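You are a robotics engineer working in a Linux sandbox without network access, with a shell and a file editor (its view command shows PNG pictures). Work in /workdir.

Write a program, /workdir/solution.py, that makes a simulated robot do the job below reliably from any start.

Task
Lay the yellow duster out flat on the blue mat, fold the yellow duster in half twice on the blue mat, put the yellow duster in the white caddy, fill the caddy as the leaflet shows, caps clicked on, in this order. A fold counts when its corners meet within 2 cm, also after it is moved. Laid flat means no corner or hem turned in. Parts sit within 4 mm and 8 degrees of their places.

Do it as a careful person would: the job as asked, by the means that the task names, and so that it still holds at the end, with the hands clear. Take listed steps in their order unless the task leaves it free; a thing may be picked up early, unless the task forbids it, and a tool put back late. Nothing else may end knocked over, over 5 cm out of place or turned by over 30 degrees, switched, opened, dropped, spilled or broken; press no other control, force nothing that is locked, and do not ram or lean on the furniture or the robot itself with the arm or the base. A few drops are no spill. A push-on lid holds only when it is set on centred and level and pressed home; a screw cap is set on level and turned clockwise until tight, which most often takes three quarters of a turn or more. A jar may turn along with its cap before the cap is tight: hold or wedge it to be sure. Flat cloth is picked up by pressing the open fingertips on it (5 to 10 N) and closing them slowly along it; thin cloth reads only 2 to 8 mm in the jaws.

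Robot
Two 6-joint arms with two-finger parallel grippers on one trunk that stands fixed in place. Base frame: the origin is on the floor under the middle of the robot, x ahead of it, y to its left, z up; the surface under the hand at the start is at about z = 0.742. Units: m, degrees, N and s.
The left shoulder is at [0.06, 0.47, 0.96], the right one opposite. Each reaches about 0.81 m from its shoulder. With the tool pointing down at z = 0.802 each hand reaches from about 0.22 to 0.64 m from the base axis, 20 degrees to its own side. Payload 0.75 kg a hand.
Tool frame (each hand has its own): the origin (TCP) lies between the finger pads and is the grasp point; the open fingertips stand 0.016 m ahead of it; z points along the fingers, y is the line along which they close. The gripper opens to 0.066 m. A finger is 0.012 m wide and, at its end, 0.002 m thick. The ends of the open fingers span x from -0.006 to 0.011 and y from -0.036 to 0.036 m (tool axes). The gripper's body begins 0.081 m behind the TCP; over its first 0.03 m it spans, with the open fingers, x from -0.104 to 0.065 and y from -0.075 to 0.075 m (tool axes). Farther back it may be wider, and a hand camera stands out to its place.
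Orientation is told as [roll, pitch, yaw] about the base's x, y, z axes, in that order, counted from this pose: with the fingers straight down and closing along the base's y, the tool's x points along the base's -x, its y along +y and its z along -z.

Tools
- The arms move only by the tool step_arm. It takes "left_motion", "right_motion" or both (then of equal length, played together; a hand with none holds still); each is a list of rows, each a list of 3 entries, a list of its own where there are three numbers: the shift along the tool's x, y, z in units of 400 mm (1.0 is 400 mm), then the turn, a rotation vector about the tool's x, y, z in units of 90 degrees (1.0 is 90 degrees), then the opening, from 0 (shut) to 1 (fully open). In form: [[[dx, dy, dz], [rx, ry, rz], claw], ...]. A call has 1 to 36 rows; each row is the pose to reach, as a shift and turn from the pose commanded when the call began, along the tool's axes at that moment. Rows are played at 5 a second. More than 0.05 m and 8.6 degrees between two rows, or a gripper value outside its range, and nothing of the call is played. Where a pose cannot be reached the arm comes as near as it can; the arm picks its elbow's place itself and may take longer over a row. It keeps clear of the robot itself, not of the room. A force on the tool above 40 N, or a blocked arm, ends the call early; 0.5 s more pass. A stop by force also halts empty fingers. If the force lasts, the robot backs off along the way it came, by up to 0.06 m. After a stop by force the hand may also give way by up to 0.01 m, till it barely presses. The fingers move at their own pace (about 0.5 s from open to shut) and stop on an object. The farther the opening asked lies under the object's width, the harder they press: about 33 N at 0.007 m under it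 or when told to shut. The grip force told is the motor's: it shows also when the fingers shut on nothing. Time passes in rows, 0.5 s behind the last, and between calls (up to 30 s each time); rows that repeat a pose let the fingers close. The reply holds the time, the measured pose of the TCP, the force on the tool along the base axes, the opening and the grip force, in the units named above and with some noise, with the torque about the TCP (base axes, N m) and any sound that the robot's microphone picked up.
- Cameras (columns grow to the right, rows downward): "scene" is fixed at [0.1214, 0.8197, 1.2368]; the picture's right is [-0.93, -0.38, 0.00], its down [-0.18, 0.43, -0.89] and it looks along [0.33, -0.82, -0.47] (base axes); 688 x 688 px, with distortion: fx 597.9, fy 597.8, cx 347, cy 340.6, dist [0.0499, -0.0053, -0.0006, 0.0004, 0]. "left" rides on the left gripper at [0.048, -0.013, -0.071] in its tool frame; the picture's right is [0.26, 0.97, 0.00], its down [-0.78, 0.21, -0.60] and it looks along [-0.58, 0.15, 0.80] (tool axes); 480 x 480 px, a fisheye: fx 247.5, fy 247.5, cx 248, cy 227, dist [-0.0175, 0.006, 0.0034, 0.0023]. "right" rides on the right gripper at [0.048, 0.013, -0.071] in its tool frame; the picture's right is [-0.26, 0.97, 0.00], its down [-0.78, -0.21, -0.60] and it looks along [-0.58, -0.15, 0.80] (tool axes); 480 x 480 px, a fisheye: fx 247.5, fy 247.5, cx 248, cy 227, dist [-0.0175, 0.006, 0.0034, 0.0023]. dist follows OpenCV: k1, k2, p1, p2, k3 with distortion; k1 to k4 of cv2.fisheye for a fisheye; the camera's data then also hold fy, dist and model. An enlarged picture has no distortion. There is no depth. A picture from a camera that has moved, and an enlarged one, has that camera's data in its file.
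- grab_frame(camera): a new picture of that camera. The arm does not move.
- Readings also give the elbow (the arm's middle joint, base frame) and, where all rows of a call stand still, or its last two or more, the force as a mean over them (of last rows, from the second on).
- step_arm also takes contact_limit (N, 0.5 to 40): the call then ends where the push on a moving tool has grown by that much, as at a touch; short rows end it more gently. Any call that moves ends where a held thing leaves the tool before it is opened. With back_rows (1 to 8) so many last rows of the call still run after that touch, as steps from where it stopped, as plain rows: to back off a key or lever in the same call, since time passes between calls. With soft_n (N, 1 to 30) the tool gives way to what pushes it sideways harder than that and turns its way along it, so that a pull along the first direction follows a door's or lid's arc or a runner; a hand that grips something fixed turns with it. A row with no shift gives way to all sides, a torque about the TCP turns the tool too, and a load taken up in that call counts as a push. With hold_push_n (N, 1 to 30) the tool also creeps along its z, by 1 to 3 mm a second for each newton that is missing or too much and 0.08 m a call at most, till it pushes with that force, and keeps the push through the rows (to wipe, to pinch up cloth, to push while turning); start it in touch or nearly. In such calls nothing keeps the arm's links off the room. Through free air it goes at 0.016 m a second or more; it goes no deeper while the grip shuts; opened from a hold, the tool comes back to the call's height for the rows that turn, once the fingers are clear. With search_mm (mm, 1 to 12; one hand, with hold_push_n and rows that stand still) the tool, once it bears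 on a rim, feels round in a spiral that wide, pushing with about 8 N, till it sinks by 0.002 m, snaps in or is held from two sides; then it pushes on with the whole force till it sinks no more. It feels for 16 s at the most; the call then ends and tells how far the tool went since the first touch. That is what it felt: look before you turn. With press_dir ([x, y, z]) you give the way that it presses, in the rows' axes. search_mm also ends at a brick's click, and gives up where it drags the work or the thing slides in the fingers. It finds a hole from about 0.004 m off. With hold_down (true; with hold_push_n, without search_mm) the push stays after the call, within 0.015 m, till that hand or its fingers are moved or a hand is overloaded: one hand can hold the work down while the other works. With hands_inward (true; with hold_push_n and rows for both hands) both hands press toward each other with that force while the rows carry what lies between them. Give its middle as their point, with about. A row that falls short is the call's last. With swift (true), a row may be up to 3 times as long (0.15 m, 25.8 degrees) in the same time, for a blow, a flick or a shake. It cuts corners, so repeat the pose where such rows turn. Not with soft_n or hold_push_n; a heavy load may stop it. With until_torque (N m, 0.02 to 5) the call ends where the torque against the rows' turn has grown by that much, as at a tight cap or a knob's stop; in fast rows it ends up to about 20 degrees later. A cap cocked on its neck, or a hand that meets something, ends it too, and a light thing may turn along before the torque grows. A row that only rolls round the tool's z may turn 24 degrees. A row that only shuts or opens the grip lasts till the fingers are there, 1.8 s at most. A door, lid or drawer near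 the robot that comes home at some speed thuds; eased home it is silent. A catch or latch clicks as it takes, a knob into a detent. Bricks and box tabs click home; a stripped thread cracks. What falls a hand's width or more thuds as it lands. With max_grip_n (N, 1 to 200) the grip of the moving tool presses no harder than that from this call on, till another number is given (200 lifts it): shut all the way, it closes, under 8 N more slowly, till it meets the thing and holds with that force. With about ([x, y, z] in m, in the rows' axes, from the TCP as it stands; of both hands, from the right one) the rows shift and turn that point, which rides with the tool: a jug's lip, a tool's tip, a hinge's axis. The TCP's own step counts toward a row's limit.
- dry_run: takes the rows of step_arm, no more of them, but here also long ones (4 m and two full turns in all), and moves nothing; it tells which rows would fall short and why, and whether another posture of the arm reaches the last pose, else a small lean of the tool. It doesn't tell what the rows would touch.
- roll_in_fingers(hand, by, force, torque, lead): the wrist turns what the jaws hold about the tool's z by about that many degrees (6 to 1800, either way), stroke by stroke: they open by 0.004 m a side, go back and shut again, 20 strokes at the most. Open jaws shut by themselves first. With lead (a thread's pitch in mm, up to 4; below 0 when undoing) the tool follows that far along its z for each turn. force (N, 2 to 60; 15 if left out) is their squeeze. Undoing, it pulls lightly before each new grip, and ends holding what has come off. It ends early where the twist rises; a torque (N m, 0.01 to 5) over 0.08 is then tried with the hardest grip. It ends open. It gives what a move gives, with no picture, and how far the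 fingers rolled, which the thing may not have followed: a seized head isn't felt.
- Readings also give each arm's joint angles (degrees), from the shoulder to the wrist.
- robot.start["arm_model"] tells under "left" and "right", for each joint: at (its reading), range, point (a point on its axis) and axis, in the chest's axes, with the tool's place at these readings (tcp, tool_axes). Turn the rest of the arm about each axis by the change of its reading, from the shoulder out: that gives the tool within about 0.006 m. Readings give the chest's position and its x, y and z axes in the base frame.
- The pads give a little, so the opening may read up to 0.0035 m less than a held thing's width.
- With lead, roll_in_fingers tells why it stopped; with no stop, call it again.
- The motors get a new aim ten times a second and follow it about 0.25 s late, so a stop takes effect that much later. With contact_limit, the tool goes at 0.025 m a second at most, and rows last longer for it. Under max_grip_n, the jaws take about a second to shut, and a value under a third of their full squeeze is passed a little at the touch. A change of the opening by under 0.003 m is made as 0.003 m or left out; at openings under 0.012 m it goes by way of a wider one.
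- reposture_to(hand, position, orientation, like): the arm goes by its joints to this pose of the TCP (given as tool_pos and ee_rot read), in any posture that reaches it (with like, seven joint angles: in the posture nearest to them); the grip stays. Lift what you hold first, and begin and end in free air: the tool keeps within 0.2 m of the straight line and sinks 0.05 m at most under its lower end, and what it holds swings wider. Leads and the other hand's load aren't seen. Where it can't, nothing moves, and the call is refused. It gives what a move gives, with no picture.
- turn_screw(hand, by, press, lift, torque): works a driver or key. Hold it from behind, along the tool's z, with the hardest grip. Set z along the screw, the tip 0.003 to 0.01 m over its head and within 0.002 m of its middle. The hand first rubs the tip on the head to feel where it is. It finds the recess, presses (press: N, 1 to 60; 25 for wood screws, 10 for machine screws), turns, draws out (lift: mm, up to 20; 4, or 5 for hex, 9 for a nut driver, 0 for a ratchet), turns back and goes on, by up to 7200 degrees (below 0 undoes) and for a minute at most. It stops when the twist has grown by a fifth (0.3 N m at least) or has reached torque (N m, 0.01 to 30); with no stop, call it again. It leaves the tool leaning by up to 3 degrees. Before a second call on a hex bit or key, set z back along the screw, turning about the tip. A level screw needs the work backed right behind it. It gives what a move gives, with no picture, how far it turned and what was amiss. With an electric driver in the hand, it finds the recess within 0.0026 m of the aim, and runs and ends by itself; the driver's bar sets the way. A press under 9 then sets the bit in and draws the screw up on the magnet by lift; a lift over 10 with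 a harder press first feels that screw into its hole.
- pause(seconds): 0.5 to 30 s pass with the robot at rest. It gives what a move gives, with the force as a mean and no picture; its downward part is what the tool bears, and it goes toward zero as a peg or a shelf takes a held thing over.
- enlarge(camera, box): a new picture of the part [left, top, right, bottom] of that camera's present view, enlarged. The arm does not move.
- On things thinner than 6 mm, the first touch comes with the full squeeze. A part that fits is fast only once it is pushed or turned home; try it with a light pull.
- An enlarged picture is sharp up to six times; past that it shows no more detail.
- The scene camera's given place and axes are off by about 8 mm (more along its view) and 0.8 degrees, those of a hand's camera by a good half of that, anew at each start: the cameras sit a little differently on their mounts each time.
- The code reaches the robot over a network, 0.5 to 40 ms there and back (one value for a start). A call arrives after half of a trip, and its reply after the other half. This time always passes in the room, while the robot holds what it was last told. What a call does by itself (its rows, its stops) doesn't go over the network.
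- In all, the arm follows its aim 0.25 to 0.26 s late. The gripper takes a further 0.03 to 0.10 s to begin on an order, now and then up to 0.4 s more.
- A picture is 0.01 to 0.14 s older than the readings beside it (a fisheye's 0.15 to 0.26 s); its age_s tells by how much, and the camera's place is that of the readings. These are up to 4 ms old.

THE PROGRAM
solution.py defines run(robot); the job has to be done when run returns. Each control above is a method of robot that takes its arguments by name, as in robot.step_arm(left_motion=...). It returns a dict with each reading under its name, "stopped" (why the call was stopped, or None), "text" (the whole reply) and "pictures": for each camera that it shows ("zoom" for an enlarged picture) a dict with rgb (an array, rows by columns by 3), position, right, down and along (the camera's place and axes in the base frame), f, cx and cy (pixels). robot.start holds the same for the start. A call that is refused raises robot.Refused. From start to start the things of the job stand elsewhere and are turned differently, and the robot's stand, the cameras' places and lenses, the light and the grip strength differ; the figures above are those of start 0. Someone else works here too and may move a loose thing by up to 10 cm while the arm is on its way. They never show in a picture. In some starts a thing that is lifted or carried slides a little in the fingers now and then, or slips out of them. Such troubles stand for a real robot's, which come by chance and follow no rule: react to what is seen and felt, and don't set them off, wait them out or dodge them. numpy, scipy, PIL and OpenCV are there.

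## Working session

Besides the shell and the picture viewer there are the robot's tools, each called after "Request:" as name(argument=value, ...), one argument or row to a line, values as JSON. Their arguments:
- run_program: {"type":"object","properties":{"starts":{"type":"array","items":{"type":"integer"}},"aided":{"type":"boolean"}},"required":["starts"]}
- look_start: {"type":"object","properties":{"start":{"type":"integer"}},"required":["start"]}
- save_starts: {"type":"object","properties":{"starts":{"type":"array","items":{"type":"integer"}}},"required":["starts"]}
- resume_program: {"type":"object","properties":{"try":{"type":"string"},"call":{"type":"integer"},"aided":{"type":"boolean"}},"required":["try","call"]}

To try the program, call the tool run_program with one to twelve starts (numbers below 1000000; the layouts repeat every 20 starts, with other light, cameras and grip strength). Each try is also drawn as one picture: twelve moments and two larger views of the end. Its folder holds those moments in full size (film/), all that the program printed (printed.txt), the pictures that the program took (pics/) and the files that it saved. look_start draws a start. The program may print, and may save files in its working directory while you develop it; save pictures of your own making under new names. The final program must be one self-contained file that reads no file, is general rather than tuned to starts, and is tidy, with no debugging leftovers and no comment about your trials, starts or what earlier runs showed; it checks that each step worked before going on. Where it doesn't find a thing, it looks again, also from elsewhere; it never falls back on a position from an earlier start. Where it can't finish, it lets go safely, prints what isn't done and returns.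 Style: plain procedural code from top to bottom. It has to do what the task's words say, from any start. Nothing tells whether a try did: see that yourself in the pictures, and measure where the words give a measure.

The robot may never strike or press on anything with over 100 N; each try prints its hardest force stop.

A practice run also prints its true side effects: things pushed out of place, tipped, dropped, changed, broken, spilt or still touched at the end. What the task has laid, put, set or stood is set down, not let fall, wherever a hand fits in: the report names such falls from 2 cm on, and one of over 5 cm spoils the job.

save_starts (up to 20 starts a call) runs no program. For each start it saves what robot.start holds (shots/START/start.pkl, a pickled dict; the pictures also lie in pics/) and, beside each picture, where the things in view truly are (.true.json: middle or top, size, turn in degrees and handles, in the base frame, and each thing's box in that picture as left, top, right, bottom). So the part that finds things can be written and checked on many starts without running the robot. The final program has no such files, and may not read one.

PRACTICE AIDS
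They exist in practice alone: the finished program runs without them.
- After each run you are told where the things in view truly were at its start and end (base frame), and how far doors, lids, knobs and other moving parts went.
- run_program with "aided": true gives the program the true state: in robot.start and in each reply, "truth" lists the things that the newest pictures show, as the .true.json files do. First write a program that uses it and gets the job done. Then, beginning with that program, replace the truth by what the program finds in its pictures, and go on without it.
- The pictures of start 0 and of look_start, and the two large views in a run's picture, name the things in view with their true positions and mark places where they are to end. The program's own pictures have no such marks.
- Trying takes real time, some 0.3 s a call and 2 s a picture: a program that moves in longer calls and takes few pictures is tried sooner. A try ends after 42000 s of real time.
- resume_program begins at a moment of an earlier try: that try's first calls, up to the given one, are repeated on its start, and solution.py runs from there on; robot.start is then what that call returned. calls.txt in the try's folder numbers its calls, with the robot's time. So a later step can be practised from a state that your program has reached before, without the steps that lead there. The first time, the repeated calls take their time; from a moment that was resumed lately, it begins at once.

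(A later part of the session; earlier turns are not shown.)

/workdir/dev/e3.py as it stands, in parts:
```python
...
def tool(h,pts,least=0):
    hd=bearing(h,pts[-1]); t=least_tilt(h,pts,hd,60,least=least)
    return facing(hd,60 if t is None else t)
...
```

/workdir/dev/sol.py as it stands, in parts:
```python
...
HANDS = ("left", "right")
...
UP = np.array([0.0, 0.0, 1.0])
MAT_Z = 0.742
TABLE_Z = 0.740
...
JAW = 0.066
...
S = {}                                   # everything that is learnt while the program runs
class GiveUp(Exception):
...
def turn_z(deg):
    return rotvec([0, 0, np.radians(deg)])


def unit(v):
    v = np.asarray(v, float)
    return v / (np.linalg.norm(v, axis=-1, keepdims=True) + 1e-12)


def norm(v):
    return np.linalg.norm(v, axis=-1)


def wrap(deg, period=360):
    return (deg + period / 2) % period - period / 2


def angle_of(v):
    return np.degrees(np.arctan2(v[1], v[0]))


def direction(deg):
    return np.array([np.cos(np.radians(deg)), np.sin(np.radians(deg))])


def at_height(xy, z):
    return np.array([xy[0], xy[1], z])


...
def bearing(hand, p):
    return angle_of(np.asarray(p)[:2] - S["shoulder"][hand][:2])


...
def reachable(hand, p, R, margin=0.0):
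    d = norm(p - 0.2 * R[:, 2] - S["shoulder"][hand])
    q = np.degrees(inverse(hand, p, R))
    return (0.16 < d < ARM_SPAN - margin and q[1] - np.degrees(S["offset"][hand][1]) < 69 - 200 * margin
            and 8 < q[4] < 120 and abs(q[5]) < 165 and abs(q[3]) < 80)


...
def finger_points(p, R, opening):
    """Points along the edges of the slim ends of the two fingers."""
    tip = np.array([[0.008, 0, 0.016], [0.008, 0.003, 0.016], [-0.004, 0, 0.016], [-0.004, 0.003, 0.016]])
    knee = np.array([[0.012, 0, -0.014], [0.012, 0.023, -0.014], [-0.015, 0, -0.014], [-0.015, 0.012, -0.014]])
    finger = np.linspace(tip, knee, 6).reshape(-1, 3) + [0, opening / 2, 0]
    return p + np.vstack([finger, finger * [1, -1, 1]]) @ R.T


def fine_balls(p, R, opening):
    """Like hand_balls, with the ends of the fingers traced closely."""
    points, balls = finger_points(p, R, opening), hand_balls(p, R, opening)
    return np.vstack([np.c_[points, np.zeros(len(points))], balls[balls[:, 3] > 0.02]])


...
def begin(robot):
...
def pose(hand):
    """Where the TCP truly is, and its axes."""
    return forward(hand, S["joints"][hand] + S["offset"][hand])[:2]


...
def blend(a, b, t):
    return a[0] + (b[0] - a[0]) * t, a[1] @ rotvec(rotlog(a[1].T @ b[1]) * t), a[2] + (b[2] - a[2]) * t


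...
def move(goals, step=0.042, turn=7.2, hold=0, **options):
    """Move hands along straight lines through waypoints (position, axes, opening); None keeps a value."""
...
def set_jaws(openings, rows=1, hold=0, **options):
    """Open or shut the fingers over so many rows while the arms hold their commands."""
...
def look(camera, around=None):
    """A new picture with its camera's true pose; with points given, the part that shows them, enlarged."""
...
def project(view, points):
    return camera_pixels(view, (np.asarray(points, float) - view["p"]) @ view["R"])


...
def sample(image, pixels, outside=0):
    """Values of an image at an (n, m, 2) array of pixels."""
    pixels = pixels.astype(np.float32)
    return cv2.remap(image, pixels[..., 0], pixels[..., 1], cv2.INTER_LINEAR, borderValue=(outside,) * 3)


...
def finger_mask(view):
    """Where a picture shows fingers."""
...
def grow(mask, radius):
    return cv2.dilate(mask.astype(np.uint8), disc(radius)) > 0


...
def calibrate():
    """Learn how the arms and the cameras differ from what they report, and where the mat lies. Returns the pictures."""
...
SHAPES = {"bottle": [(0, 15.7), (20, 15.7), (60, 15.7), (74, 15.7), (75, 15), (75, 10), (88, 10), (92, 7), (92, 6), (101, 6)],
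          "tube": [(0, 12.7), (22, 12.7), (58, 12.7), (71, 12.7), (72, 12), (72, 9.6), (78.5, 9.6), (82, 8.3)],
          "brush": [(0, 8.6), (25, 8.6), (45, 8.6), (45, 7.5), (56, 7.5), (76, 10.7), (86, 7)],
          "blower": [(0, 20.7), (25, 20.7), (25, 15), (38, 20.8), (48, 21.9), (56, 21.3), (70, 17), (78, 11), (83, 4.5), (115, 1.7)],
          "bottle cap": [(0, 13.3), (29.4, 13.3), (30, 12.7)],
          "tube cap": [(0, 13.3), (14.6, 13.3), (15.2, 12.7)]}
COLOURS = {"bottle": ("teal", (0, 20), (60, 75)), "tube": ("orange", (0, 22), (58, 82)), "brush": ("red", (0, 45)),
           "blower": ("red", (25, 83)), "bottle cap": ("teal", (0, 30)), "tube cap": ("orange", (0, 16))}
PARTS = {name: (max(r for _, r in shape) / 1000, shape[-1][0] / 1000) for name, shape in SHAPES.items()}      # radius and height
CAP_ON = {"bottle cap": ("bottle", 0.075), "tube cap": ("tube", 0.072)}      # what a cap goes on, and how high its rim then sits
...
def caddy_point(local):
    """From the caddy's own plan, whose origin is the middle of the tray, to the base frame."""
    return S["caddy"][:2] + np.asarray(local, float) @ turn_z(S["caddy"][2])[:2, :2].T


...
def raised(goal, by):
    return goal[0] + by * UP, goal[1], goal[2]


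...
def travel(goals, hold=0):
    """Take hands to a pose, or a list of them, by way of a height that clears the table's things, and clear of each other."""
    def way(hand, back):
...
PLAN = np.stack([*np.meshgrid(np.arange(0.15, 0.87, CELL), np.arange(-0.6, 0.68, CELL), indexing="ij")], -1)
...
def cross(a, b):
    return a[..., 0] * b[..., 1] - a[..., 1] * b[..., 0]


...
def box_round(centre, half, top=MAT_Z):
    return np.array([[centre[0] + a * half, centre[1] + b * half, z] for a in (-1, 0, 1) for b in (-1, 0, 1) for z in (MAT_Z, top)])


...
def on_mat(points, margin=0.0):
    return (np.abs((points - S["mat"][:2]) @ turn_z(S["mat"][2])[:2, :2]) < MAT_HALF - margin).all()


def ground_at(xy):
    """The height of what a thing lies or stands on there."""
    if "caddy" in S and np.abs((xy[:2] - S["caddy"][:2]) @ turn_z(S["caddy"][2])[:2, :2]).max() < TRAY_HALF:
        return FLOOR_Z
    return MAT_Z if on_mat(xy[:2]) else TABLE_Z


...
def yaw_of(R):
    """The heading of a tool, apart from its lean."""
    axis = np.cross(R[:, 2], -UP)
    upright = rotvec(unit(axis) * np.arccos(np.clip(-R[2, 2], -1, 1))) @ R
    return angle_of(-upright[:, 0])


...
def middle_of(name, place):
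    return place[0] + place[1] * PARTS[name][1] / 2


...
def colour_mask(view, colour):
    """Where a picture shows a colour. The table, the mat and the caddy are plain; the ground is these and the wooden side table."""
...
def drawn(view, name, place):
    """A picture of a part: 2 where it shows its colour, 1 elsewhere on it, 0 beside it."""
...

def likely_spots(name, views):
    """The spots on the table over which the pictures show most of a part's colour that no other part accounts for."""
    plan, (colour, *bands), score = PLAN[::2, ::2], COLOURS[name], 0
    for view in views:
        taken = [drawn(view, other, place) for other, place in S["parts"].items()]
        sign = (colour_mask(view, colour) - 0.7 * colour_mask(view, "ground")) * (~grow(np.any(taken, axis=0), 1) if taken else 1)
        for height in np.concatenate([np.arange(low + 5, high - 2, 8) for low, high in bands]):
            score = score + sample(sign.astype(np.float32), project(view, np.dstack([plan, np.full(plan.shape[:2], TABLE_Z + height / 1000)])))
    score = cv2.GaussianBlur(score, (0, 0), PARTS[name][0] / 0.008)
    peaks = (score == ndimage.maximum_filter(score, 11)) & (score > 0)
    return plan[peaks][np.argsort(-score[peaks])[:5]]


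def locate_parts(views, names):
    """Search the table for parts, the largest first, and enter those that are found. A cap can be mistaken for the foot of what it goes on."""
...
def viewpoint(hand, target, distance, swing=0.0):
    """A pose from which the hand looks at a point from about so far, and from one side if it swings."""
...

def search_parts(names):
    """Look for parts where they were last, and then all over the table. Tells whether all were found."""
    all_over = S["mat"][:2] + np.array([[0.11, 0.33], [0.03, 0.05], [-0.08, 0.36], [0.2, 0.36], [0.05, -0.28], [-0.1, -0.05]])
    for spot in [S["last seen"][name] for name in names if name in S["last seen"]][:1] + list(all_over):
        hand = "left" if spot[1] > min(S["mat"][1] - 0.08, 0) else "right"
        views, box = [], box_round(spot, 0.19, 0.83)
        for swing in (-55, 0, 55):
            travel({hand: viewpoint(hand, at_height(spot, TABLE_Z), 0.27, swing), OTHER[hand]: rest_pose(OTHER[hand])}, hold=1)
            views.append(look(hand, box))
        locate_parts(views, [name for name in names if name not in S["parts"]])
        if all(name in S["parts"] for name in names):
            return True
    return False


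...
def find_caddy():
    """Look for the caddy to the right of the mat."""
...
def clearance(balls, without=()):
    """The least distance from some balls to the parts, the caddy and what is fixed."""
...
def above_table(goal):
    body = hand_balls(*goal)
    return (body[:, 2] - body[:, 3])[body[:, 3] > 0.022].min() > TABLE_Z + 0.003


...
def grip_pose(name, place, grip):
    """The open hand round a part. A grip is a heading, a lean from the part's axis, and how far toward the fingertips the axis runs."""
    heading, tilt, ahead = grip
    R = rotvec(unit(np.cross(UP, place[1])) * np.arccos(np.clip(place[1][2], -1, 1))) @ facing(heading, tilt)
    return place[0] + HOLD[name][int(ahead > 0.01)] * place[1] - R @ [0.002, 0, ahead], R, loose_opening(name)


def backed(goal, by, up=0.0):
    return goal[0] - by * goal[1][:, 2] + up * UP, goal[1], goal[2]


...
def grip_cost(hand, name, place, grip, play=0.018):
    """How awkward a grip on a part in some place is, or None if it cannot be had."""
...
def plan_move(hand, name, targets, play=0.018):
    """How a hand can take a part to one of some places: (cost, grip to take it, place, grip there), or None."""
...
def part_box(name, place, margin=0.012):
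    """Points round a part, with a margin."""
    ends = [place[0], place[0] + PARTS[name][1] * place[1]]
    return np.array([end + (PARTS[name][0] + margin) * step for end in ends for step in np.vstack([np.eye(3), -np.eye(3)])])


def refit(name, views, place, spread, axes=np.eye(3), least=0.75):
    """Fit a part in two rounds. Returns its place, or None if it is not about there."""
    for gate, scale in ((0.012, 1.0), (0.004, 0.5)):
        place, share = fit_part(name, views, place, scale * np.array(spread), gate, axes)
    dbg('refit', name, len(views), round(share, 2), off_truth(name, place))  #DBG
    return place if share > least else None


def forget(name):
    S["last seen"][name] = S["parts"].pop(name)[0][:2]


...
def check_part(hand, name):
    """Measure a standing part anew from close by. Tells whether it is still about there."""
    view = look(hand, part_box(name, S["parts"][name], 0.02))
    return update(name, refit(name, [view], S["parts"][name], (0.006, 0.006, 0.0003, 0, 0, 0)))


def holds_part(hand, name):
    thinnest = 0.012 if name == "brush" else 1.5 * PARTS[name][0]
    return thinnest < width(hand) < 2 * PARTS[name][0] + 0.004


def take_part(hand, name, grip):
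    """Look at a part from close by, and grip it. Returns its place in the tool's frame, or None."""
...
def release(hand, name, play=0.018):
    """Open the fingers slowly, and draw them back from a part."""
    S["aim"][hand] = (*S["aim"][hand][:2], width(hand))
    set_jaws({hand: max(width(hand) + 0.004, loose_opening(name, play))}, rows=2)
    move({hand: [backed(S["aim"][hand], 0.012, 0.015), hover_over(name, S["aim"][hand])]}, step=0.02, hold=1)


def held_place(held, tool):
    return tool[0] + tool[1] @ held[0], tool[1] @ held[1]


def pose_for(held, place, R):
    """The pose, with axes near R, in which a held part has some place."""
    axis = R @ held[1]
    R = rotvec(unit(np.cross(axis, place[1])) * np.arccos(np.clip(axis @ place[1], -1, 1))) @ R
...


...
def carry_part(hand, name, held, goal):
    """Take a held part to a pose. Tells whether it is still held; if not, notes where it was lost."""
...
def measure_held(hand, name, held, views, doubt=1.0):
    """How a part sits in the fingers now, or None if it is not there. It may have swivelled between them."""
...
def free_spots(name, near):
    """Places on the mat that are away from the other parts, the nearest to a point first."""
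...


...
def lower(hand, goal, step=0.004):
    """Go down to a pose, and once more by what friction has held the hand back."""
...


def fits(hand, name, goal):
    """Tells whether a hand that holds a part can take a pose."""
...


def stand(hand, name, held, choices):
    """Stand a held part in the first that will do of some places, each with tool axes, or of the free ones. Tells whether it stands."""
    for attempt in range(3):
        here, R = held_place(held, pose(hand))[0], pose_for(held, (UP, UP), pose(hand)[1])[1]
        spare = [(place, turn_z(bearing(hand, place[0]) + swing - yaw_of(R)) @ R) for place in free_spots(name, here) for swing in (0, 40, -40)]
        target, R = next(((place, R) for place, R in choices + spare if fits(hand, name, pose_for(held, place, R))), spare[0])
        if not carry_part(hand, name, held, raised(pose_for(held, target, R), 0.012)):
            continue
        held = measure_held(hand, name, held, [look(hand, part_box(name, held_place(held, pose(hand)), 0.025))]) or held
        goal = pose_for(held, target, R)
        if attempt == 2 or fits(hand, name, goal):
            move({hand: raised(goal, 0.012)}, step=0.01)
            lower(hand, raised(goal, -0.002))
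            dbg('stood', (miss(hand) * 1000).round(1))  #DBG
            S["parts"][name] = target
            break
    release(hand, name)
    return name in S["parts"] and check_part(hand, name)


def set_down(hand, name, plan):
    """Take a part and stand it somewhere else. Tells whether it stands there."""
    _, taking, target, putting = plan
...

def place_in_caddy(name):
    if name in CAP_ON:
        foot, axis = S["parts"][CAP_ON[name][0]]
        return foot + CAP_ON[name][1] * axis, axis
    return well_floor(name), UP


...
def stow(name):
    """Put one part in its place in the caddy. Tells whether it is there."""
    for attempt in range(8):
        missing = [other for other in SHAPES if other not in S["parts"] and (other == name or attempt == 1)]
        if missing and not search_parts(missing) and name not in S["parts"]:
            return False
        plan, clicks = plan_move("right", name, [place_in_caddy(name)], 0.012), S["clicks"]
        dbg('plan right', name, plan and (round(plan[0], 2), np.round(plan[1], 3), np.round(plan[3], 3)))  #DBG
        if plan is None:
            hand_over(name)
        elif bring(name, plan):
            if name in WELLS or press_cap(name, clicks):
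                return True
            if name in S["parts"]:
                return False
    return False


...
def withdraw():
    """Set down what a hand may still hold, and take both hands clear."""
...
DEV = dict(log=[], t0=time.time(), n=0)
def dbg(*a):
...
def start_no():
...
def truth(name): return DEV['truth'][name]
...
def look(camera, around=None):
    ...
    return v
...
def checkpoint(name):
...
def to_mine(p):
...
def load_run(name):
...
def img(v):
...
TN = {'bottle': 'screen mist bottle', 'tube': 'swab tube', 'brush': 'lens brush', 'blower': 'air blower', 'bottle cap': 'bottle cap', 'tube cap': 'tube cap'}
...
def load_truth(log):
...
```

View /workdir/v/a.png

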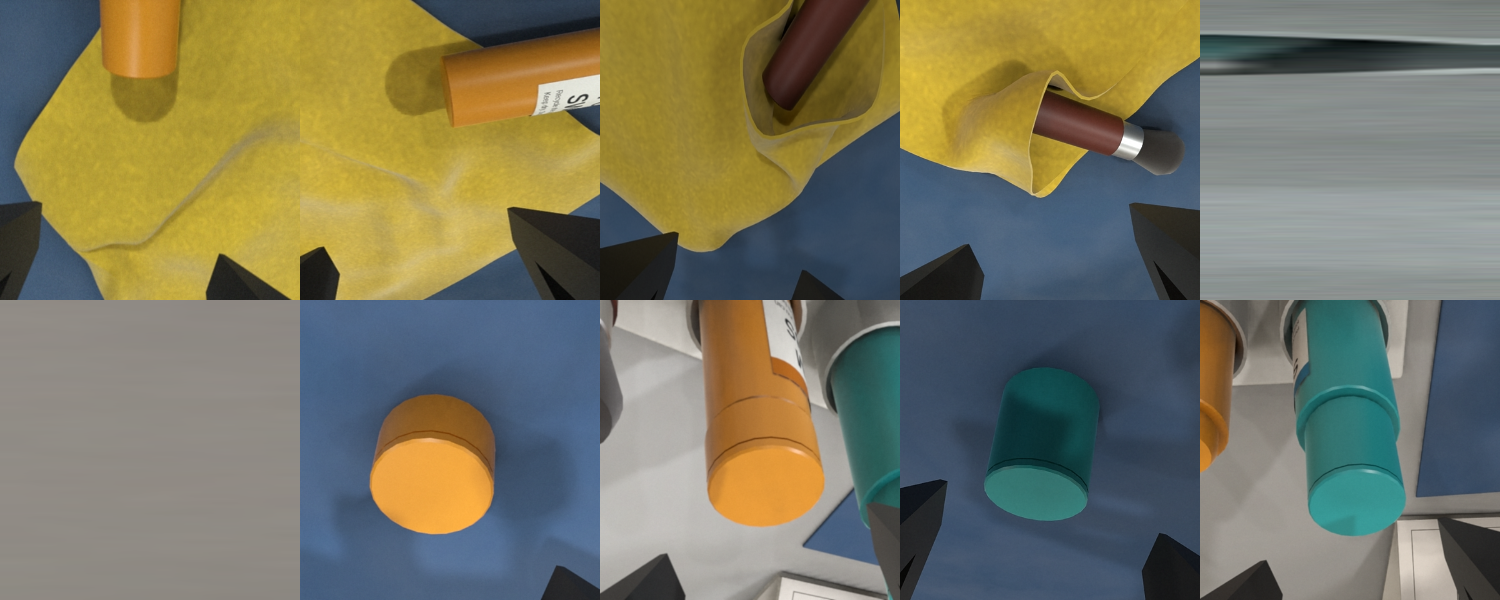

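```bash
cd /workdir && cp solution.py dev/final_069a.py && cp -r src dev/src_069a && python3 - <<'E'
def sub(f,a,b):
    s=open('src/'+f).read(); assert s.count(a)==1,(f,a,s.count(a)); open('src/'+f,'w').write(s.replace(a,b))
sub('k_partsee.py','''def likely_spots(name, views):
    """The spots on the table over which the pictures show most of a part's colour that no other part accounts for."""
    plan, (colour, *bands), score = PLAN[::2, ::2], COLOURS[name], 0
''','''def likely_spots(name, views, fallen=False):
    """The spots on the table over which the pictures show most of a part's colour that no other part accounts for."""
    plan, (colour, *bands), score = PLAN[::2, ::2], COLOURS[name], 0
    bands = [(0, 2000 * PARTS[name][0])] if fallen else bands
''')
sub('k_partsee.py','''def search_parts(names):
    """Look for parts where they were last, and then all over the table. Tells whether all were found."""''','''def lying_at(name, xy, heading):
    """The place of a part that lies on its side, with its middle over a point and its top toward a heading."""
    axis = at_height(direction(heading), 0)
    return at_height(xy, ground_at(xy) + PARTS[name][0]) - axis * PARTS[name][1] / 2, axis


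def lies(place):
    return place[1][2] < 0.5


def groove_on(name, view, place):
    """How dark a picture shows the groove that runs round a cap just under its top."""
    across, turns = unit(np.cross(place[1], view["p"] - place[0])), np.radians(np.arange(-50, 50, 2))
    ring = PARTS[name][0] * (np.outer(np.cos(turns), np.cross(across, place[1])) + np.outer(np.sin(turns), across))
    points = place[0] + ring[:, None] + (PARTS[name][1] + np.arange(-0.007, 0, 0.0001))[:, None] * place[1]
    light = ndimage.uniform_filter(np.log(sample(view["rgb"].astype(np.float32), project(view, points)).mean(2) + 5), (4, 2))
    return np.median((ndimage.grey_closing(light, size=(1, 13)) - light)[:, 15:60].max(1))


def agreement(name, views, place):
    """How exactly a part in some place covers its colour in close pictures, and no bare ground; for a cap also whether its groove shows."""
    marks = []
    for view in views:
        body, colour = drawn(view, name, place), colour_mask(view, COLOURS[name][0])
        if ("free", name) not in view:
            view["free", name] = ~grow(np.any([finger_mask(view)] + [drawn(view, *part) > 0 for part in S["parts"].items()], axis=0), 4)
        about = view["free", name] & (cv2.blur(body.astype(np.float32), (61, 61)) > 0.01)
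        beside, plain = view["rgb"][about & (body == 0)][::7], view["rgb"][about & (body == 1) & ~colour]
        bare = (norm(plain - np.median(beside, axis=0)) < 25).sum() if len(beside) else 0
        marks.append((about & colour & (body > 0)).sum() / ((about & (colour | (body == 2))).sum() + bare + 200))
        marks[-1] += 0.8 * min(groove_on(name, view, place), 0.15) if name in CAP_ON else 0
    return np.mean(marks)


def examine(hand, name, xy):
    """Look at a spot from close by and from two sides. Returns the place of a part that stands or lies about there, or None."""
    views, height = [], PARTS[name][1]
    for swing in (50, -50):
        travel({hand: viewpoint(hand, at_height(xy, TABLE_Z), 0.17, swing)}, hold=1)
        views.append(look(hand, box_round(xy, 0.7 * height + 0.018, MAT_Z + height)))
    starts, shifts = [(at_height(xy, ground_at(xy)), UP)], [0] if name in CAP_ON else np.linspace(-0.4, 0.4, 5) * height
    for sector in np.arange(0, 360, 20).reshape(6, 3):
        places = [lying_at(name, xy + shift * direction(heading), heading) for heading in sector for shift in shifts]
        starts.append(max(places, key=lambda place: agreement(name, views, place)))
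    places = [place for place in (refit(name, views, start, (0.008, 0.008, 0.0005, 0, 0, 20)) for start in starts) if place]
    marks = [agreement(name, views, place) - 0.03 * lies(place) for place in places]
    dbg('EXAMINE', name, [(round(m, 2), round(angle_of(p[1])) if lies(p) else 'up') for m, p in zip(marks, places)]) #DBG
    return places[np.argmax(marks)] if marks and max(marks) > 0.65 else None


def search_parts(names, fallen=False):
    """Look for parts where they were last, and then all over the table; if asked, also for fallen ones. Tells whether all were found."""''')
sub('k_partsee.py','''        locate_parts(views, [name for name in names if name not in S["parts"]])
''','''        sought = [name for name in names if name not in S["parts"]]
        locate_parts(views, sought)
        for name in sought if fallen else ():
            place = S["parts"].pop(name, None)
            for xy in [place[0][:2]] if place else likely_spots(name, views, True)[:1]:
                place = examine(hand, name, xy) or place
            if place:
                S["parts"][name] = place
''')
sub('l_partdo.py','''"""Measure a standing part anew from close by. Tells whether it is still about there."""''','''"""Measure a part on the table anew from close by. Tells whether it is still about there."""''')
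sub('l_partdo.py','(0.006, 0.006, 0.0003, 0, 0, 0)))','(0.006, 0.006, 0.0003, 0, 0, 8 * lies(S["parts"][name]))))')
sub('l_partdo.py','''def place_in_caddy(name):''','''def turning_way(hand, name, start, end):
    """Tells whether a hand can go straight from one grip on a part to another, a little above the table."""
    passed = [blend(raised(start, 0.03), raised(end, 0.03), t) for t in np.linspace(0, 1, 9)]
    return all(reachable(hand, *tool[:2]) and clearance(fine_balls(*tool), [name]) > 0.006 for tool in passed)


def plan_righting(name):
    """How a hand can take a fallen part and stand it up: (hand, grip, place, tool axes there), or None.

    A cap may be let go while it still leans; it rocks upright by itself. Failing all that, the part is laid on the mat the other way."""
    place, options = S["parts"][name], []
    middle = middle_of(name, place)[:2]
    spots = [middle] + [spot[0][:2] for spot in free_spots(name, middle)[2::4]]
    for hand in HANDS:
        for tilt in [side * tilt for side in (1, -1) for tilt in range(40, 91, 5)]:
            grip = (angle_of(place[1]) + 180 * (tilt < 0), tilt, 0.011)
            cost = grip_cost(hand, name, place, grip)
            for swing in (0, -35, 35, -70, 70, -105, 105) if cost is not None else ():
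                heading, ahead = grip[0] + swing, np.sign(tilt) * direction(grip[0] + swing)
                for xy in spots:
                    effort = cost + abs(swing) / 60 + 8 * norm(xy - middle)
                    for lean in np.radians([0, 8, 16, 22] if name in CAP_ON else [0]):
                        target = at_height(xy, ground_at(xy) + PARTS[name][0] * np.sin(lean)), at_height(np.sin(lean) * ahead, np.cos(lean))
                        options.append((effort + 10 * lean, hand, grip, target, (heading, *grip[1:])))
                    if abs(tilt) > 55 and abs(wrap(angle_of(ahead) - bearing("left", xy))) < 25 and on_mat(xy, 0.08):
                        options.append((effort + 20, hand, grip, lying_at(name, xy, angle_of(ahead)), (heading, *grip[1:])))
    for _, hand, grip, target, putting in sorted(options, key=lambda option: option[0]):
        goal = grip_pose(name, target, putting)
        if (above_table(goal) and reachable(hand, *goal[:2], 0.004) and grip_cost(hand, name, target, putting) is not None
                and turning_way(hand, name, grip_pose(name, place, grip), goal)):
            return hand, grip, target, goal[1]
    return None


def set_upright(name):
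    """Take a fallen part up, turn it and set it down. Its place is unknown afterward. Tells whether there was a way to."""
    plan = plan_righting(name)
    if plan is None:
        forget(name)
        return False
    hand, grip, target, R = plan
    dbg('RIGHTING', name, hand, np.round(grip, 3), target, yaw_of(R)) #DBG
    held = take_part(hand, name, grip)
    if held is not None:
        move({hand: [raised(S["aim"][hand], 0.03), raised(pose_for(held, target, R), 0.03)]}, step=0.02, turn=5)
        if stand(hand, name, held, [(target, R)]):
            forget(name)
    return True


def recover_parts(names):
    """Search for lost parts, and stand up those that have fallen over."""
    for attempt in range(5):
        search_parts([name for name in names if name not in S["parts"]], True)
        fallen = [name for name in names if name in S["parts"] and lies(S["parts"][name])]
        if attempt == 4:
            for name in fallen:
                forget(name)
        elif not any([set_upright(name) for name in fallen]):
            return


def place_in_caddy(name):''')
sub('l_partdo.py','''        if missing and not search_parts(missing) and name not in S["parts"]:
            return False
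''','''        if missing:
            recover_parts(missing)
        if name not in S["parts"]:
            return False
''')
E
python3 build.py && python3 dev/lint.py solution.py; cat > dev/t9.py <<'E'
import sys,time; sys.path.insert(0,'/workdir/dev')
import sol; from sol import *
sol.dbg=lambda *a:None
log,vs=load_run('066_start5643'); load_truth(log); S['parts']={}; S['stowed']=set()
rng=np.random.default_rng(int(sys.argv[1]))
for name in sys.argv[2:]:
    res=[]
    for k in range(16):
        S['parts']={}
        xy=S['mat'][:2]+rng.uniform(-1,1,2)*[.13,.17]+[0,.05]; a=k*22.5
        S['parts'][name]=lying_at(name,xy,a); t=time.process_time(); p=plan_righting(name)
        res.append('%d:'%a+('--' if p is None else '%s%d/%d'%(p[0][0],p[1][1],np.degrees(np.arccos(p[2][1][2]))))+'(%.1fs)'%(time.process_time()-t))
    print(name,' '.join(res))
E
(python3 dev/t9.py 1 "bottle cap" brush "tube cap" & python3 dev/t9.py 2 bottle blower tube; wait)
```

```text
bottle 0:--(0.0s) 22:--(0.0s) 45:--(0.0s) 67:r80/0(0.2s) 90:l-40/0(0.4s) 112:--(0.0s) 135:l-50/0(0.3s) 157:l-45/0(0.4s) 180:--(0.0s) 202:r-50/0(0.5s) 225:r-50/0(0.3s) 247:--(0.0s) 270:--(0.4s) 292:--(0.0s) 315:r-40/0(0.4s) 337:--(0.2s)
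blower 0:--(0.0s) 22:--(0.0s) 45:--(0.0s) 67:--(0.0s) 90:--(0.0s) 112:--(0.0s) 135:--(0.0s) 157:r-40/0(0.2s) 180:r-50/0(0.4s) 202:r-40/0(0.2s) 225:--(0.0s) 247:l70/0(0.3s) 270:--(0.0s) 292:r-45/0(0.2s) 315:r-55/0(0.4s) 337:--(0.0s)
tube 0:l75/0(0.2s) 22:--(0.0s) 45:--(0.0s) 67:l-50/0(0.3s) 90:--(0.0s) 112:l-40/0(0.3s) 135:--(0.0s) 157:l-40/0(0.4s) 180:r-40/0(0.6s) 202:--(0.0s) 225:r-60/0(0.2s) 247:l60/0(0.5s) 270:r-60/0(0.3s) 292:--(0.0s) 315:r75/0(0.3s) 337:--(0.0s)
bottle cap 0:--(0.2s) 22:l60/7(0.7s) 45:--(0.0s) 67:--(0.0s) 90:--(0.0s) 112:--(0.0s) 135:l-55/7(0.7s) 157:l-40/0(0.7s) 180:r-40/0(1.5s) 202:r-50/7(1.2s) 225:r-40/0(0.5s) 247:l75/15(0.7s) 270:--(0.0s) 292:--(0.0s) 315:l75/15(0.4s) 337:--(0.0s)
brush 0:--(0.0s) 22:--(0.0s) 45:l65/0(0.3s) 67:--(0.0s) 90:l-40/0(0.2s) 112:--(0.0s) 135:--(0.0s) 157:l-50/0(0.3s) 180:l-45/0(0.4s) 202:--(0.0s) 225:l-40/0(0.4s) 247:r-55/0(0.3s) 270:--(0.0s) 292:--(0.0s) 315:r60/0(0.3s) 337:--(0.0s)
tube cap 0:--(0.0s) 22:--(0.0s) 45:--(0.0s) 67:l-40/0(0.6s) 90:--(0.0s) 112:--(0.0s) 135:l-45/0(0.7s) 157:l-45/0(0.4s) 180:r-40/0(0.5s) 202:r-40/0(0.6s) 225:r-45/0(0.4s) 247:r-40/0(0.2s) 270:r-40/0(0.7s) 292:--(0.0s) 315:r70/15(0.7s) 337:--(0.0s)
```

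```bash
cd /workdir && python3 - <<'E'
def sub(f,a,b):
    s=open('src/'+f).read(); assert s.count(a)==1,(f,a,s.count(a)); open('src/'+f,'w').write(s.replace(a,b))
def cut(f,a,b,new):
    f='src/'+f; s=open(f).read(); i=s.index(a); j=s.index(b,i); open(f,'w').write(s[:i]+new+s[j:])
cut('l_partdo.py','def turning_way(','def set_upright(','''def side_grip(hand, name, place, tilt):
    """The cheapest grip on a lying part, as (cost, grip), or None. To reach farther the hand may lean sideways, round the part."""
    for roll in (0, 10, -10, 20, -20, 28, -28):
        grip = (angle_of(place[1]) + 180 * (tilt < 0) + roll, tilt, 0.011)
        if finger_points(*grip_pose(name, place, grip))[:, 2].min() > ground_at(place[0]) - 0.003:
            cost = grip_cost(hand, name, place, grip)
            if cost is not None:
                return cost + abs(roll) / 8, grip
    return None


def can_turn(hand, name, start, end):
    """Tells whether a hand can go straight from one grip on a part to another, a little above the table."""
    passed = [blend(raised(start, 0.03), raised(end, 0.03), t) for t in np.linspace(0, 1, 9)]
    return all(reachable(hand, *tool[:2], -0.004) and clearance(fine_balls(*tool), [name]) > 0.006 for tool in passed)


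def plan_righting(name):
    """How a hand can take a fallen part and stand it up: (hand, grip, place, tool axes there), or None.

    A cap may be let go while it still leans; it rocks upright by itself. Failing all that, the part is laid down where it is easier."""
    place, options = S["parts"][name], []
    middle = middle_of(name, place)[:2]
    spots = [middle] + [spot[0][:2] for spot in free_spots(name, middle)[2::3]]
    for hand, tilt in [(hand, side * tilt) for hand in HANDS for side in (1, -1) for tilt in range(40, 141, 5)]:
        taking = side_grip(hand, name, place, tilt)
        for xy, swing in [(xy, swing) for xy in spots for swing in range(-120, 121, 30)] if taking else []:
            heading, effort = taking[1][0] + swing, taking[0] + abs(swing) / 60 + 8 * norm(xy - middle)
            ahead, putting = np.sign(tilt) * direction(heading), (heading, tilt, taking[1][2])
            for lean in np.radians([0, 8, 16, 22] if name in CAP_ON else [0]) if abs(tilt) < 90 else []:
                target = at_height(xy, ground_at(xy) + PARTS[name][0] * np.sin(lean)), at_height(np.sin(lean) * ahead, np.cos(lean))
                options.append((effort + 10 * lean, hand, taking[1], target, putting))
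            if abs(swing) > 20 and on_mat(xy, 0.06):
                options.append((effort + 40 + 60 * norm(xy - S["shoulder"][hand][:2]), hand, taking[1], lying_at(name, xy, angle_of(ahead)), putting))
    for _, hand, grip, target, putting in sorted(options, key=lambda option: option[0]):
        goal = grip_pose(name, target, putting)
        if (above_table(goal) and reachable(hand, *goal[:2], 0.004) and grip_cost(hand, name, target, putting) is not None
                and can_turn(hand, name, grip_pose(name, place, grip), goal)):
            return hand, grip, target, goal[1]
    return None


''')
E
python3 build.py; cat > dev/t9.py <<'E'
import sys,time; sys.path.insert(0,'/workdir/dev')
import sol; from sol import *
sol.dbg=lambda *a:None
log,vs=load_run('066_start5643'); load_truth(log); S['parts']={}; S['stowed']=set()
rng=np.random.default_rng(int(sys.argv[1])); m=S['mat'][:2]
path=np.array([m+[.08,.33],m+[-.03,-.02],caddy_point([.147,.17])])
for name in sys.argv[2:]:
    res=[]; ok=0
    for k in range(20):
        S['parts']={}
        u=rng.uniform(0,2); xy=path[int(u)]+(u%1)*(path[int(u)+1]-path[int(u)])+rng.normal(0,.025,2); a=k*18
        S['parts'][name]=lying_at(name,xy,a); t=time.process_time(); s='%d@%.2f,%.2f:'%(a,*xy)
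        for _ in range(3):
            p=plan_righting(name)
            s+='--' if p is None else '%s%d/%d>'%(p[0][0],p[1][1],np.degrees(np.arccos(p[2][1][2])))
            if p is None or not lies(p[2]): break
            S['parts'][name]=p[2]
        ok+=p is not None and not lies(p[2])
        res.append(s+'(%.0fs)'%(time.process_time()-t))
    print(name,ok,' '.join(res))
E
(python3 dev/t9.py 1 "bottle cap" brush & python3 dev/t9.py 2 bottle blower tube; wait)
```

```text
bottle cap 20 0@0.55,-0.06:r120/90>r55/0>(3s) 18@0.67,-0.18:r120/90>r65/7>(4s) 36@0.63,-0.15:r115/90>r65/7>(3s) 54@0.63,0.28:l65/7>(2s) 72@0.56,0.05:l-45/0>(2s) 90@0.54,-0.04:l-40/0>(2s) 108@0.59,0.15:l-40/0>(2s) 126@0.61,0.12:l-45/0>(2s) 144@0.60,-0.20:r-40/0>(2s) 162@0.58,0.10:l-45/0>(2s) 180@0.59,0.20:l-45/0>(2s) 198@0.57,-0.08:r-45/0>(2s) 216@0.50,-0.06:r-55/7>(2s) 234@0.53,-0.12:r-50/7>(2s) 252@0.56,0.10:l75/15>(2s) 270@0.53,-0.08:r-40/0>(2s) 288@0.63,-0.15:r65/7>(2s) 306@0.62,0.14:l115/90>r-40/0>(4s) 324@0.59,0.26:l95/90>l80/21>(3s) 342@0.59,-0.18:r80/21>(2s)
brush 17 0@0.64,0.26:l105/90>l75/90>l75/90>(3s) 18@0.62,-0.17:r110/90>r50/0>(2s) 36@0.58,-0.14:r105/90>r65/0>(2s) 54@0.64,0.18:--(0s) 72@0.57,-0.00:r130/90>r-40/0>(2s) 90@0.56,-0.15:r105/90>r70/0>(2s) 108@0.62,-0.15:r85/90>r60/0>(2s) 126@0.56,-0.17:r45/0>(2s) 144@0.64,0.23:l-45/0>(1s) 162@0.57,0.04:l-40/0>(1s) 180@0.61,0.16:l-45/0>(1s) 198@0.61,0.05:--(0s) 216@0.56,-0.14:r-55/0>(1s) 234@0.55,-0.08:r-45/0>(1s) 252@0.58,-0.07:r-45/0>(1s) 270@0.52,-0.11:r-40/0>(1s) 288@0.58,0.10:l115/90>l70/0>(3s) 306@0.58,0.13:l105/90>l90/90>l65/0>(4s) 324@0.61,0.18:l105/90>l90/90>r-40/0>(4s) 342@0.55,-0.09:r115/90>r-55/0>(3s)
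bottle 20 0@0.57,0.10:l115/90>l80/0>(2s) 18@0.66,0.25:l120/90>l80/0>(3s) 36@0.62,0.16:l75/0>(1s) 54@0.59,-0.11:r115/90>r65/0>(2s) 72@0.52,-0.00:l-45/0>(2s) 90@0.58,-0.11:r80/0>(1s) 108@0.53,0.04:l-45/0>(1s) 126@0.54,-0.05:l-40/0>(2s) 144@0.59,0.12:l-50/0>(1s) 162@0.54,-0.15:r-40/0>(2s) 180@0.60,0.17:l-45/0>(1s) 198@0.62,-0.16:r-45/0>(1s) 216@0.56,-0.09:r-55/0>(1s) 234@0.55,0.03:r-40/0>(2s) 252@0.59,-0.17:r-60/0>(1s) 270@0.56,0.09:l80/0>(1s) 288@0.65,0.24:l120/90>r-40/0>(3s) 306@0.54,0.00:r75/0>(1s) 324@0.58,0.08:l120/90>l80/0>(3s) 342@0.59,-0.16:r80/0>(1s)
blower 20 0@0.60,0.16:l105/90>r60/0>(3s) 18@0.65,0.25:l110/90>l75/0>(2s) 36@0.48,0.00:l70/0>(2s) 54@0.57,-0.06:r115/90>r70/0>(2s) 72@0.56,-0.08:r110/90>l55/0>(3s) 90@0.63,-0.15:r120/90>r60/0>(2s) 108@0.55,-0.08:r70/0>(2s) 126@0.66,-0.19:r60/0>(1s) 144@0.57,0.06:l-50/0>(1s) 162@0.64,0.24:l-50/0>(1s) 180@0.58,-0.04:r-40/0>(2s) 198@0.53,0.01:r-40/0>(2s) 216@0.63,0.27:l-40/0>(1s) 234@0.52,-0.06:r-45/0>(1s) 252@0.59,0.11:l65/0>(1s) 270@0.69,0.26:l115/90>l65/0>(4s) 288@0.64,-0.17:r60/0>(1s) 306@0.52,-0.02:r55/0>(2s) 324@0.65,-0.17:r120/90>r-40/0>(3s) 342@0.69,-0.18:r135/90>r60/0>(2s)
tube 18 0@0.56,0.11:l115/90>l105/90>l105/90>(2s) 18@0.56,-0.00:r140/90>r65/0>(2s) 36@0.53,-0.09:r105/90>r70/0>(2s) 54@0.64,-0.20:r120/90>r75/0>(2s) 72@0.58,-0.10:r120/90>r45/0>(3s) 90@0.53,-0.02:l-40/0>(2s) 108@0.65,0.26:l-40/0>(1s) 126@0.60,0.14:l-45/0>(1s) 144@0.57,-0.14:r-45/0>(1s) 162@0.69,-0.20:r-40/0>(1s) 180@0.53,0.05:l-40/0>(2s) 198@0.52,-0.04:r-45/0>(1s) 216@0.58,-0.10:r-55/0>(1s) 234@0.60,0.15:l60/0>(1s) 252@0.64,-0.25:--(0s) 270@0.64,-0.21:r-65/0>(1s) 288@0.56,-0.00:r-55/0>(1s) 306@0.65,-0.18:r95/90>r-65/0>(1s) 324@0.60,-0.10:r110/90>r-45/0>(2s) 342@0.59,-0.16:r115/90>r-60/0>(2s)
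```

```bash
cd /workdir && python3 - <<'E'
def sub(f,a,b):
    s=open('src/'+f).read(); assert s.count(a)==1,(f,a,s.count(a)); open('src/'+f,'w').write(s.replace(a,b))
def cut(f,a,b,new):
    f='src/'+f; s=open(f).read(); i=s.index(a); j=s.index(b,i); open(f,'w').write(s[:i]+new+s[j:])
sub('l_partdo.py','''                options.append((effort + 40 + 60 * norm(xy - S["shoulder"][hand][:2]), hand, taking[1], lying_at(name, xy, angle_of(ahead)), putting))
''','''                unease = 60 * norm(xy - S["shoulder"][hand][:2]) + abs(wrap(angle_of(-ahead) - bearing(hand, xy))) / 10
                options.append((effort + 40 + unease, hand, taking[1], lying_at(name, xy, angle_of(ahead)), putting))
''')
cut('l_partdo.py','''        move({hand: [raised(S["aim"][hand], 0.03), raised(pose_for(held, target, R), 0.03)]}''','def recover_parts(','''        goal = pose_for(held, target, R)
        stopped = move({hand: [raised(S["aim"][hand], 0.03), raised(goal, 0.03), raised(goal, 0.015)]}, step=0.02, turn=5, hold=1)
        S["last seen"][name] = held_place(held, pose(hand))[0][:2]
        if not stopped and holds_part(hand, name):
            held = measure_held(hand, name, held, [look(hand, part_box(name, held_place(held, pose(hand)), 0.025))]) or held
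            goal = pose_for(held, target, R) if fits(hand, name, pose_for(held, target, R)) else goal
            move({hand: raised(goal, 0.012)}, step=0.01)
            lower(hand, raised(goal, -0.002))
        release(hand, name)
    return True


''')
E
cat > dev/e23.py <<'E'
_fixed, _free = fixed_balls, free_spots
def fixed_balls():
    c = DEV.get('heap')
    return _fixed() if c is None else np.vstack([_fixed(), [[c[0] + a, c[1] + b, 0.745, 0.035] for a in (-.04, .03) for b in (-.04, .04)]])
def free_spots(name, near):
    return [s for s in _free(name, near) if norm(s[0][:2] - DEV['heap'][:2]) > 0.15]
def tell(tag, name):
    t = truth(TN[name]); p = S['parts'].get(name)
    dbg(tag, name, 'TRUE', to_mine(t['centre']).round(3), 'tilt', t.get('tilt'), 'yaw', t.get('yaw'), 'MINE', p and (middle_of(name, p).round(3), round(angle_of(p[1])) if lies(p) else 'up'))
_plan = plan_righting
def plan_righting(name):
    tell('LIES', name); return _plan(name)
def drop(hand, name, held, rng):
    xy, R = held_place(held, pose(hand))[0][:2], pose(hand)[1]
    lean = np.radians({'bottle cap': 55, 'tube cap': 72}.get(name, 36))
    for _ in range(200):
        target = at_height(xy, ground_at(xy) + PARTS[name][0] * np.sin(lean) + 0.004), at_height(np.sin(lean) * direction(rng.uniform(0, 360)), np.cos(lean))
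        g = pose_for(held, target, turn_z(rng.uniform(-60, 60)) @ R)
        if fits(hand, name, g) and can_turn(hand, name, S['aim'][hand], g) and norm(xy + 0.08 * unit(target[1][:2]) - DEV['heap'][:2]) > 0.12: break
    else: g = S['aim'][hand]; dbg('no topple pose')
    move({hand: [raised(S['aim'][hand], 0.01), raised(g, 0.02), g]}, step=0.02, turn=6)
    set_jaws({hand: JAW}); move({hand: [backed(S['aim'][hand], 0.04, 0.02), backed(S['aim'][hand], 0.04, 0.06)]}, step=0.02, hold=3)
    S['last seen'][name] = xy; dbg('DROPPED', name, xy, round(angle_of(target[1])))
def topple(name, rng):
    m = S['mat'][:2]; others = np.array([p[0][:2] for o, p in S['parts'].items() if o != name])
    spots = [m + [x, y] for x in np.arange(-.14, .1, .03) for y in np.arange(-.1, .36, .03)]
    spots = [(at_height(xy, ground_at(xy)), UP) for xy in spots if norm(xy - DEV['heap'][:2]) > 0.18 and norm(others - xy).min() > 0.12]
    rng.shuffle(spots := list(range(len(spots))) and spots) if False else None
    order = rng.permutation(len(spots)); plan = plan_move('left', name, [spots[i] for i in order[:20]])
    if not plan: return dbg('no plan', name)
    held = take_part('left', name, plan[1])
    if held is None: return
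    if carry_part('left', name, held, raised(pose_for(held, plan[2], grip_pose(name, plan[2], plan[3])[1]), 0.014)): drop('left', name, held, rng)
    else: release('left', name)
def body(robot):
    n = start_no(); rng = np.random.default_rng(n)
    begin(robot); views = calibrate(); DEV['heap'] = to_mine(truth('yellow duster')['centre'])
    find_caddy(); search_parts(list(SHAPES)); checkpoint('found')
    for name in (['bottle cap', 'bottle cap', 'tube cap'][n % 3], ['bottle', 'tube', 'brush', 'blower'][n % 4]):
        if name in S['parts']: topple(name, rng)
        recover_parts([o for o in [name] if o not in S['parts']]); tell('RESULT', name)
        print(name, 'stands' if name in S['parts'] else 'lost', 'true tilt', truth(TN[name]).get('tilt'))
    name = ['tube cap', 'tube cap', 'bottle cap'][n % 3]
    if name in S['parts']: forget(name); recover_parts([name]); tell('UPRIGHT', name)
    withdraw()
E
sed -i '/rng.shuffle(spots :=/d' dev/e23.py; python3 build.py && python3 dev/lint.py solution.py; grep -n "^TN" dev/devtools.py; python3 - <<'E'
# offline: examine on recorded upright close-ups, and exceptions in the new code
import sys,time; sys.path.insert(0,'/workdir/dev')
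import sol; from sol import *
sol.dbg=lambda *a:print(*a); sol.travel=lambda *a,**k:None
for run,name in (('066_start5648','bottle cap'),('066_start5643','tube cap'),('066_start5643','bottle'),('066_start5648','tube'),('066_start5643','brush'),('066_start5648','blower')):
    log,vs=load_run(run); load_truth(log); S['parts']={}
    c=to_mine(truth(TN[name])['centre'])
    near=[v for v in vs if v['camera']!='scene' and 'zoom' in v['file'] and norm(project(v,c[None])[0]-240).max()<60 and any(t['name']==TN[name] and norm(to_mine(t['centre'])-c)<.003 for t in v['truth'] or [])]
    if not near: print(name,'none'); continue
    v=img(max(near,key=lambda v:v['f']/norm(v['p']-c))); sol.look=lambda *a:dict(v)
    t=time.process_time(); p=examine('left',name,c[:2]+[.003,-.002]); print(name,p,round(time.process_time()-t,1), likely_spots(name,[v],True)[:1], c)
E
```

```text
104:TN = {'bottle': 'screen mist bottle', 'tube': 'swab tube', 'brush': 'lens brush', 'blower': 'air blower', 'bottle cap': 'bottle cap', 'tube cap': 'tube cap'}
refit bottle cap 2 1.0 err [0.1, -0.9, -0.7] tilt 0.0/0
refit bottle cap 2 0.96 err [0.2, -0.9, -0.4] tilt 90.0/0
refit bottle cap 2 0.84 err [1.7, -2.8, -1.6] tilt 90.0/0
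refit bottle cap 2 0.96 err [-0.5, -0.7, -0.4] tilt 90.0/0
refit bottle cap 2 0.95 err [-0.6, -0.8, -0.4] tilt 90.0/0
refit bottle cap 2 0.84 err [1.6, -3.0, -1.5] tilt 90.0/0
refit bottle cap 2 0.96 err [0.2, -0.9, -0.4] tilt 90.0/0
EXAMINE bottle cap [(np.float64(1.08), 'up'), (np.float64(0.85), -7), (np.float64(0.62), 84), (np.float64(0.91), 161), (np.float64(0.9), 173), (np.float64(0.63), -96), (np.float64(0.85), -19)]
bottle cap (array([0.7092, 0.2579, 0.7393]), array([0., 0., 1.])) 3.7 [[0.72  0.255]] [0.7091 0.2588 0.755 ]
refit tube cap 2 0.99 err [0.8, -0.5, 1.9] tilt 0.0/0
refit tube cap 2 0.96 err [-1.9, 2.8, 6.7] tilt 90.0/0
refit tube cap 2 0.95 err [-2.2, 2.7, 6.6] tilt 90.0/0
refit tube cap 2 0.95 err [-3.2, 3.2, 6.4] tilt 90.0/0
refit tube cap 2 0.96 err [-2.3, 2.7, 6.8] tilt 90.0/0
refit tube cap 2 0.96 err [-2.4, 1.7, 6.6] tilt 90.0/0
refit tube cap 2 0.95 err [-2.9, 2.9, 6.6] tilt 90.0/0
EXAMINE tube cap [(np.float64(1.04), 'up'), (np.float64(0.83), 6), (np.float64(0.82), 99), (np.float64(0.84), 136), (np.float64(0.83), -174), (np.float64(0.82), -91), (np.float64(0.84), -43)]
tube cap (array([0.5538, 0.2958, 0.7413]), array([0., 0., 1.])) 3.8 [[0.552 0.297]] [0.5531 0.2963 0.747 ]
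refit bottle 2 0.99 err [-1.2, 0.2, 0.2] tilt 0.0/0
refit bottle 2 0.55 err [33.8, -0.3, -34.1] tilt 90.0/0
refit bottle 2 0.24 err [6.3, -11.9, -34.5] tilt 90.0/0
refit bottle 2 0.26 err [16.1, -5.0, -34.1] tilt 90.0/0
refit bottle 2 0.26 err [16.5, -0.1, -34.2] tilt 90.0/0
refit bottle 2 0.48 err [21.8, -27.0, -34.2] tilt 90.0/0
refit bottle 2 0.56 err [32.3, -9.8, -34.2] tilt 90.0/0
EXAMINE bottle [(np.float64(0.59), 'up')]
bottle None 4.3 [[0.807 0.309]] [0.7501 0.3129 0.79  ]
refit tube 2 1.0 err [1.6, -0.0, 1.0] tilt 0.0/0
refit tube 2 0.97 err [29.8, -8.3, -28.0] tilt 90.0/0
refit tube 2 0.72 err [15.6, -22.8, -28.2] tilt 90.0/0
refit tube 2 0.99 err [26.6, -7.4, -27.8] tilt 90.0/0
refit tube 2 0.99 err [26.7, -7.4, -27.8] tilt 90.0/0
refit tube 2 0.76 err [17.4, -25.2, -28.2] tilt 90.0/0
refit tube 2 0.97 err [29.9, -8.3, -28.1] tilt 90.0/0
EXAMINE tube [(np.float64(0.9), 'up'), (np.float64(0.66), -16), (np.float64(0.67), 164), (np.float64(0.67), 164), (np.float64(0.48), -55), (np.float64(0.66), -16)]
tube (array([0.4659, 0.2039, 0.741 ]), array([0., 0., 1.])) 3.8 [[0.531 0.174]] [0.4643 0.204  0.781 ]
refit brush 2 0.98 err [0.4, -0.6, -0.3] tilt 0.0/0
refit brush 2 0.7 err [31.9, -10.3, -32.2] tilt 90.0/0
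refit brush 2 0.0 err [12.0, -37.5, -32.3] tilt 90.0/0
refit brush 2 0.02 err [28.4, -16.3, -32.2] tilt 90.0/0
refit brush 2 0.05 err [30.4, -11.1, -32.2] tilt 90.0/0
refit brush 2 0.3 err [8.2, -5.9, -32.2] tilt 90.0/0
refit brush 2 0.71 err [31.0, -13.2, -32.2] tilt 90.0/0
EXAMINE brush [(np.float64(0.77), 'up')]
brush (array([0.5493, 0.2097, 0.7397]), array([0., 0., 1.])) 2.1 [[0.558 0.207]] [0.5489 0.2103 0.783 ]
refit blower 2 0.99 err [-0.4, -1.4, 0.7] tilt 0.0/0
refit blower 2 0.98 err [36.1, -9.2, -34.9] tilt 90.0/0
refit blower 2 0.68 err [-6.5, -1.6, -35.0] tilt 90.0/0
refit blower 2 0.99 err [-3.9, -0.7, -34.9] tilt 90.0/0
refit blower 2 0.99 err [-3.9, -0.6, -34.9] tilt 90.0/0
refit blower 2 0.89 err [7.0, -13.4, -35.0] tilt 90.0/0
refit blower 2 0.98 err [35.8, -12.0, -34.8] tilt 90.0/0
EXAMINE blower [(np.float64(0.87), 'up'), (np.float64(0.77), -12), (np.float64(0.59), 163), (np.float64(0.59), 166), (np.float64(0.42), -75), (np.float64(0.77), -16)]
blower (array([0.5988, 0.252 , 0.7402]), array([0., 0., 1.])) 2.5 [[0.615 0.249]] [0.5992 0.2534 0.797 ]
```

```bash
cd /workdir && python3 - <<'E'
def sub(f,a,b):
    s=open('src/'+f).read(); assert s.count(a)==1,(f,a,s.count(a)); open('src/'+f,'w').write(s.replace(a,b))
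sub('k_partsee.py','bare = (norm(plain - np.median(beside, axis=0)) < 25).sum() if','bare = (norm(plain - np.median(beside, axis=0)) < 20).sum() / 2 if')
sub('k_partsee.py','max(marks) > 0.65 else None','max(marks) > 0.6 else None')
E
python3 build.py dev/e23.py
```

```text
(no output)
```

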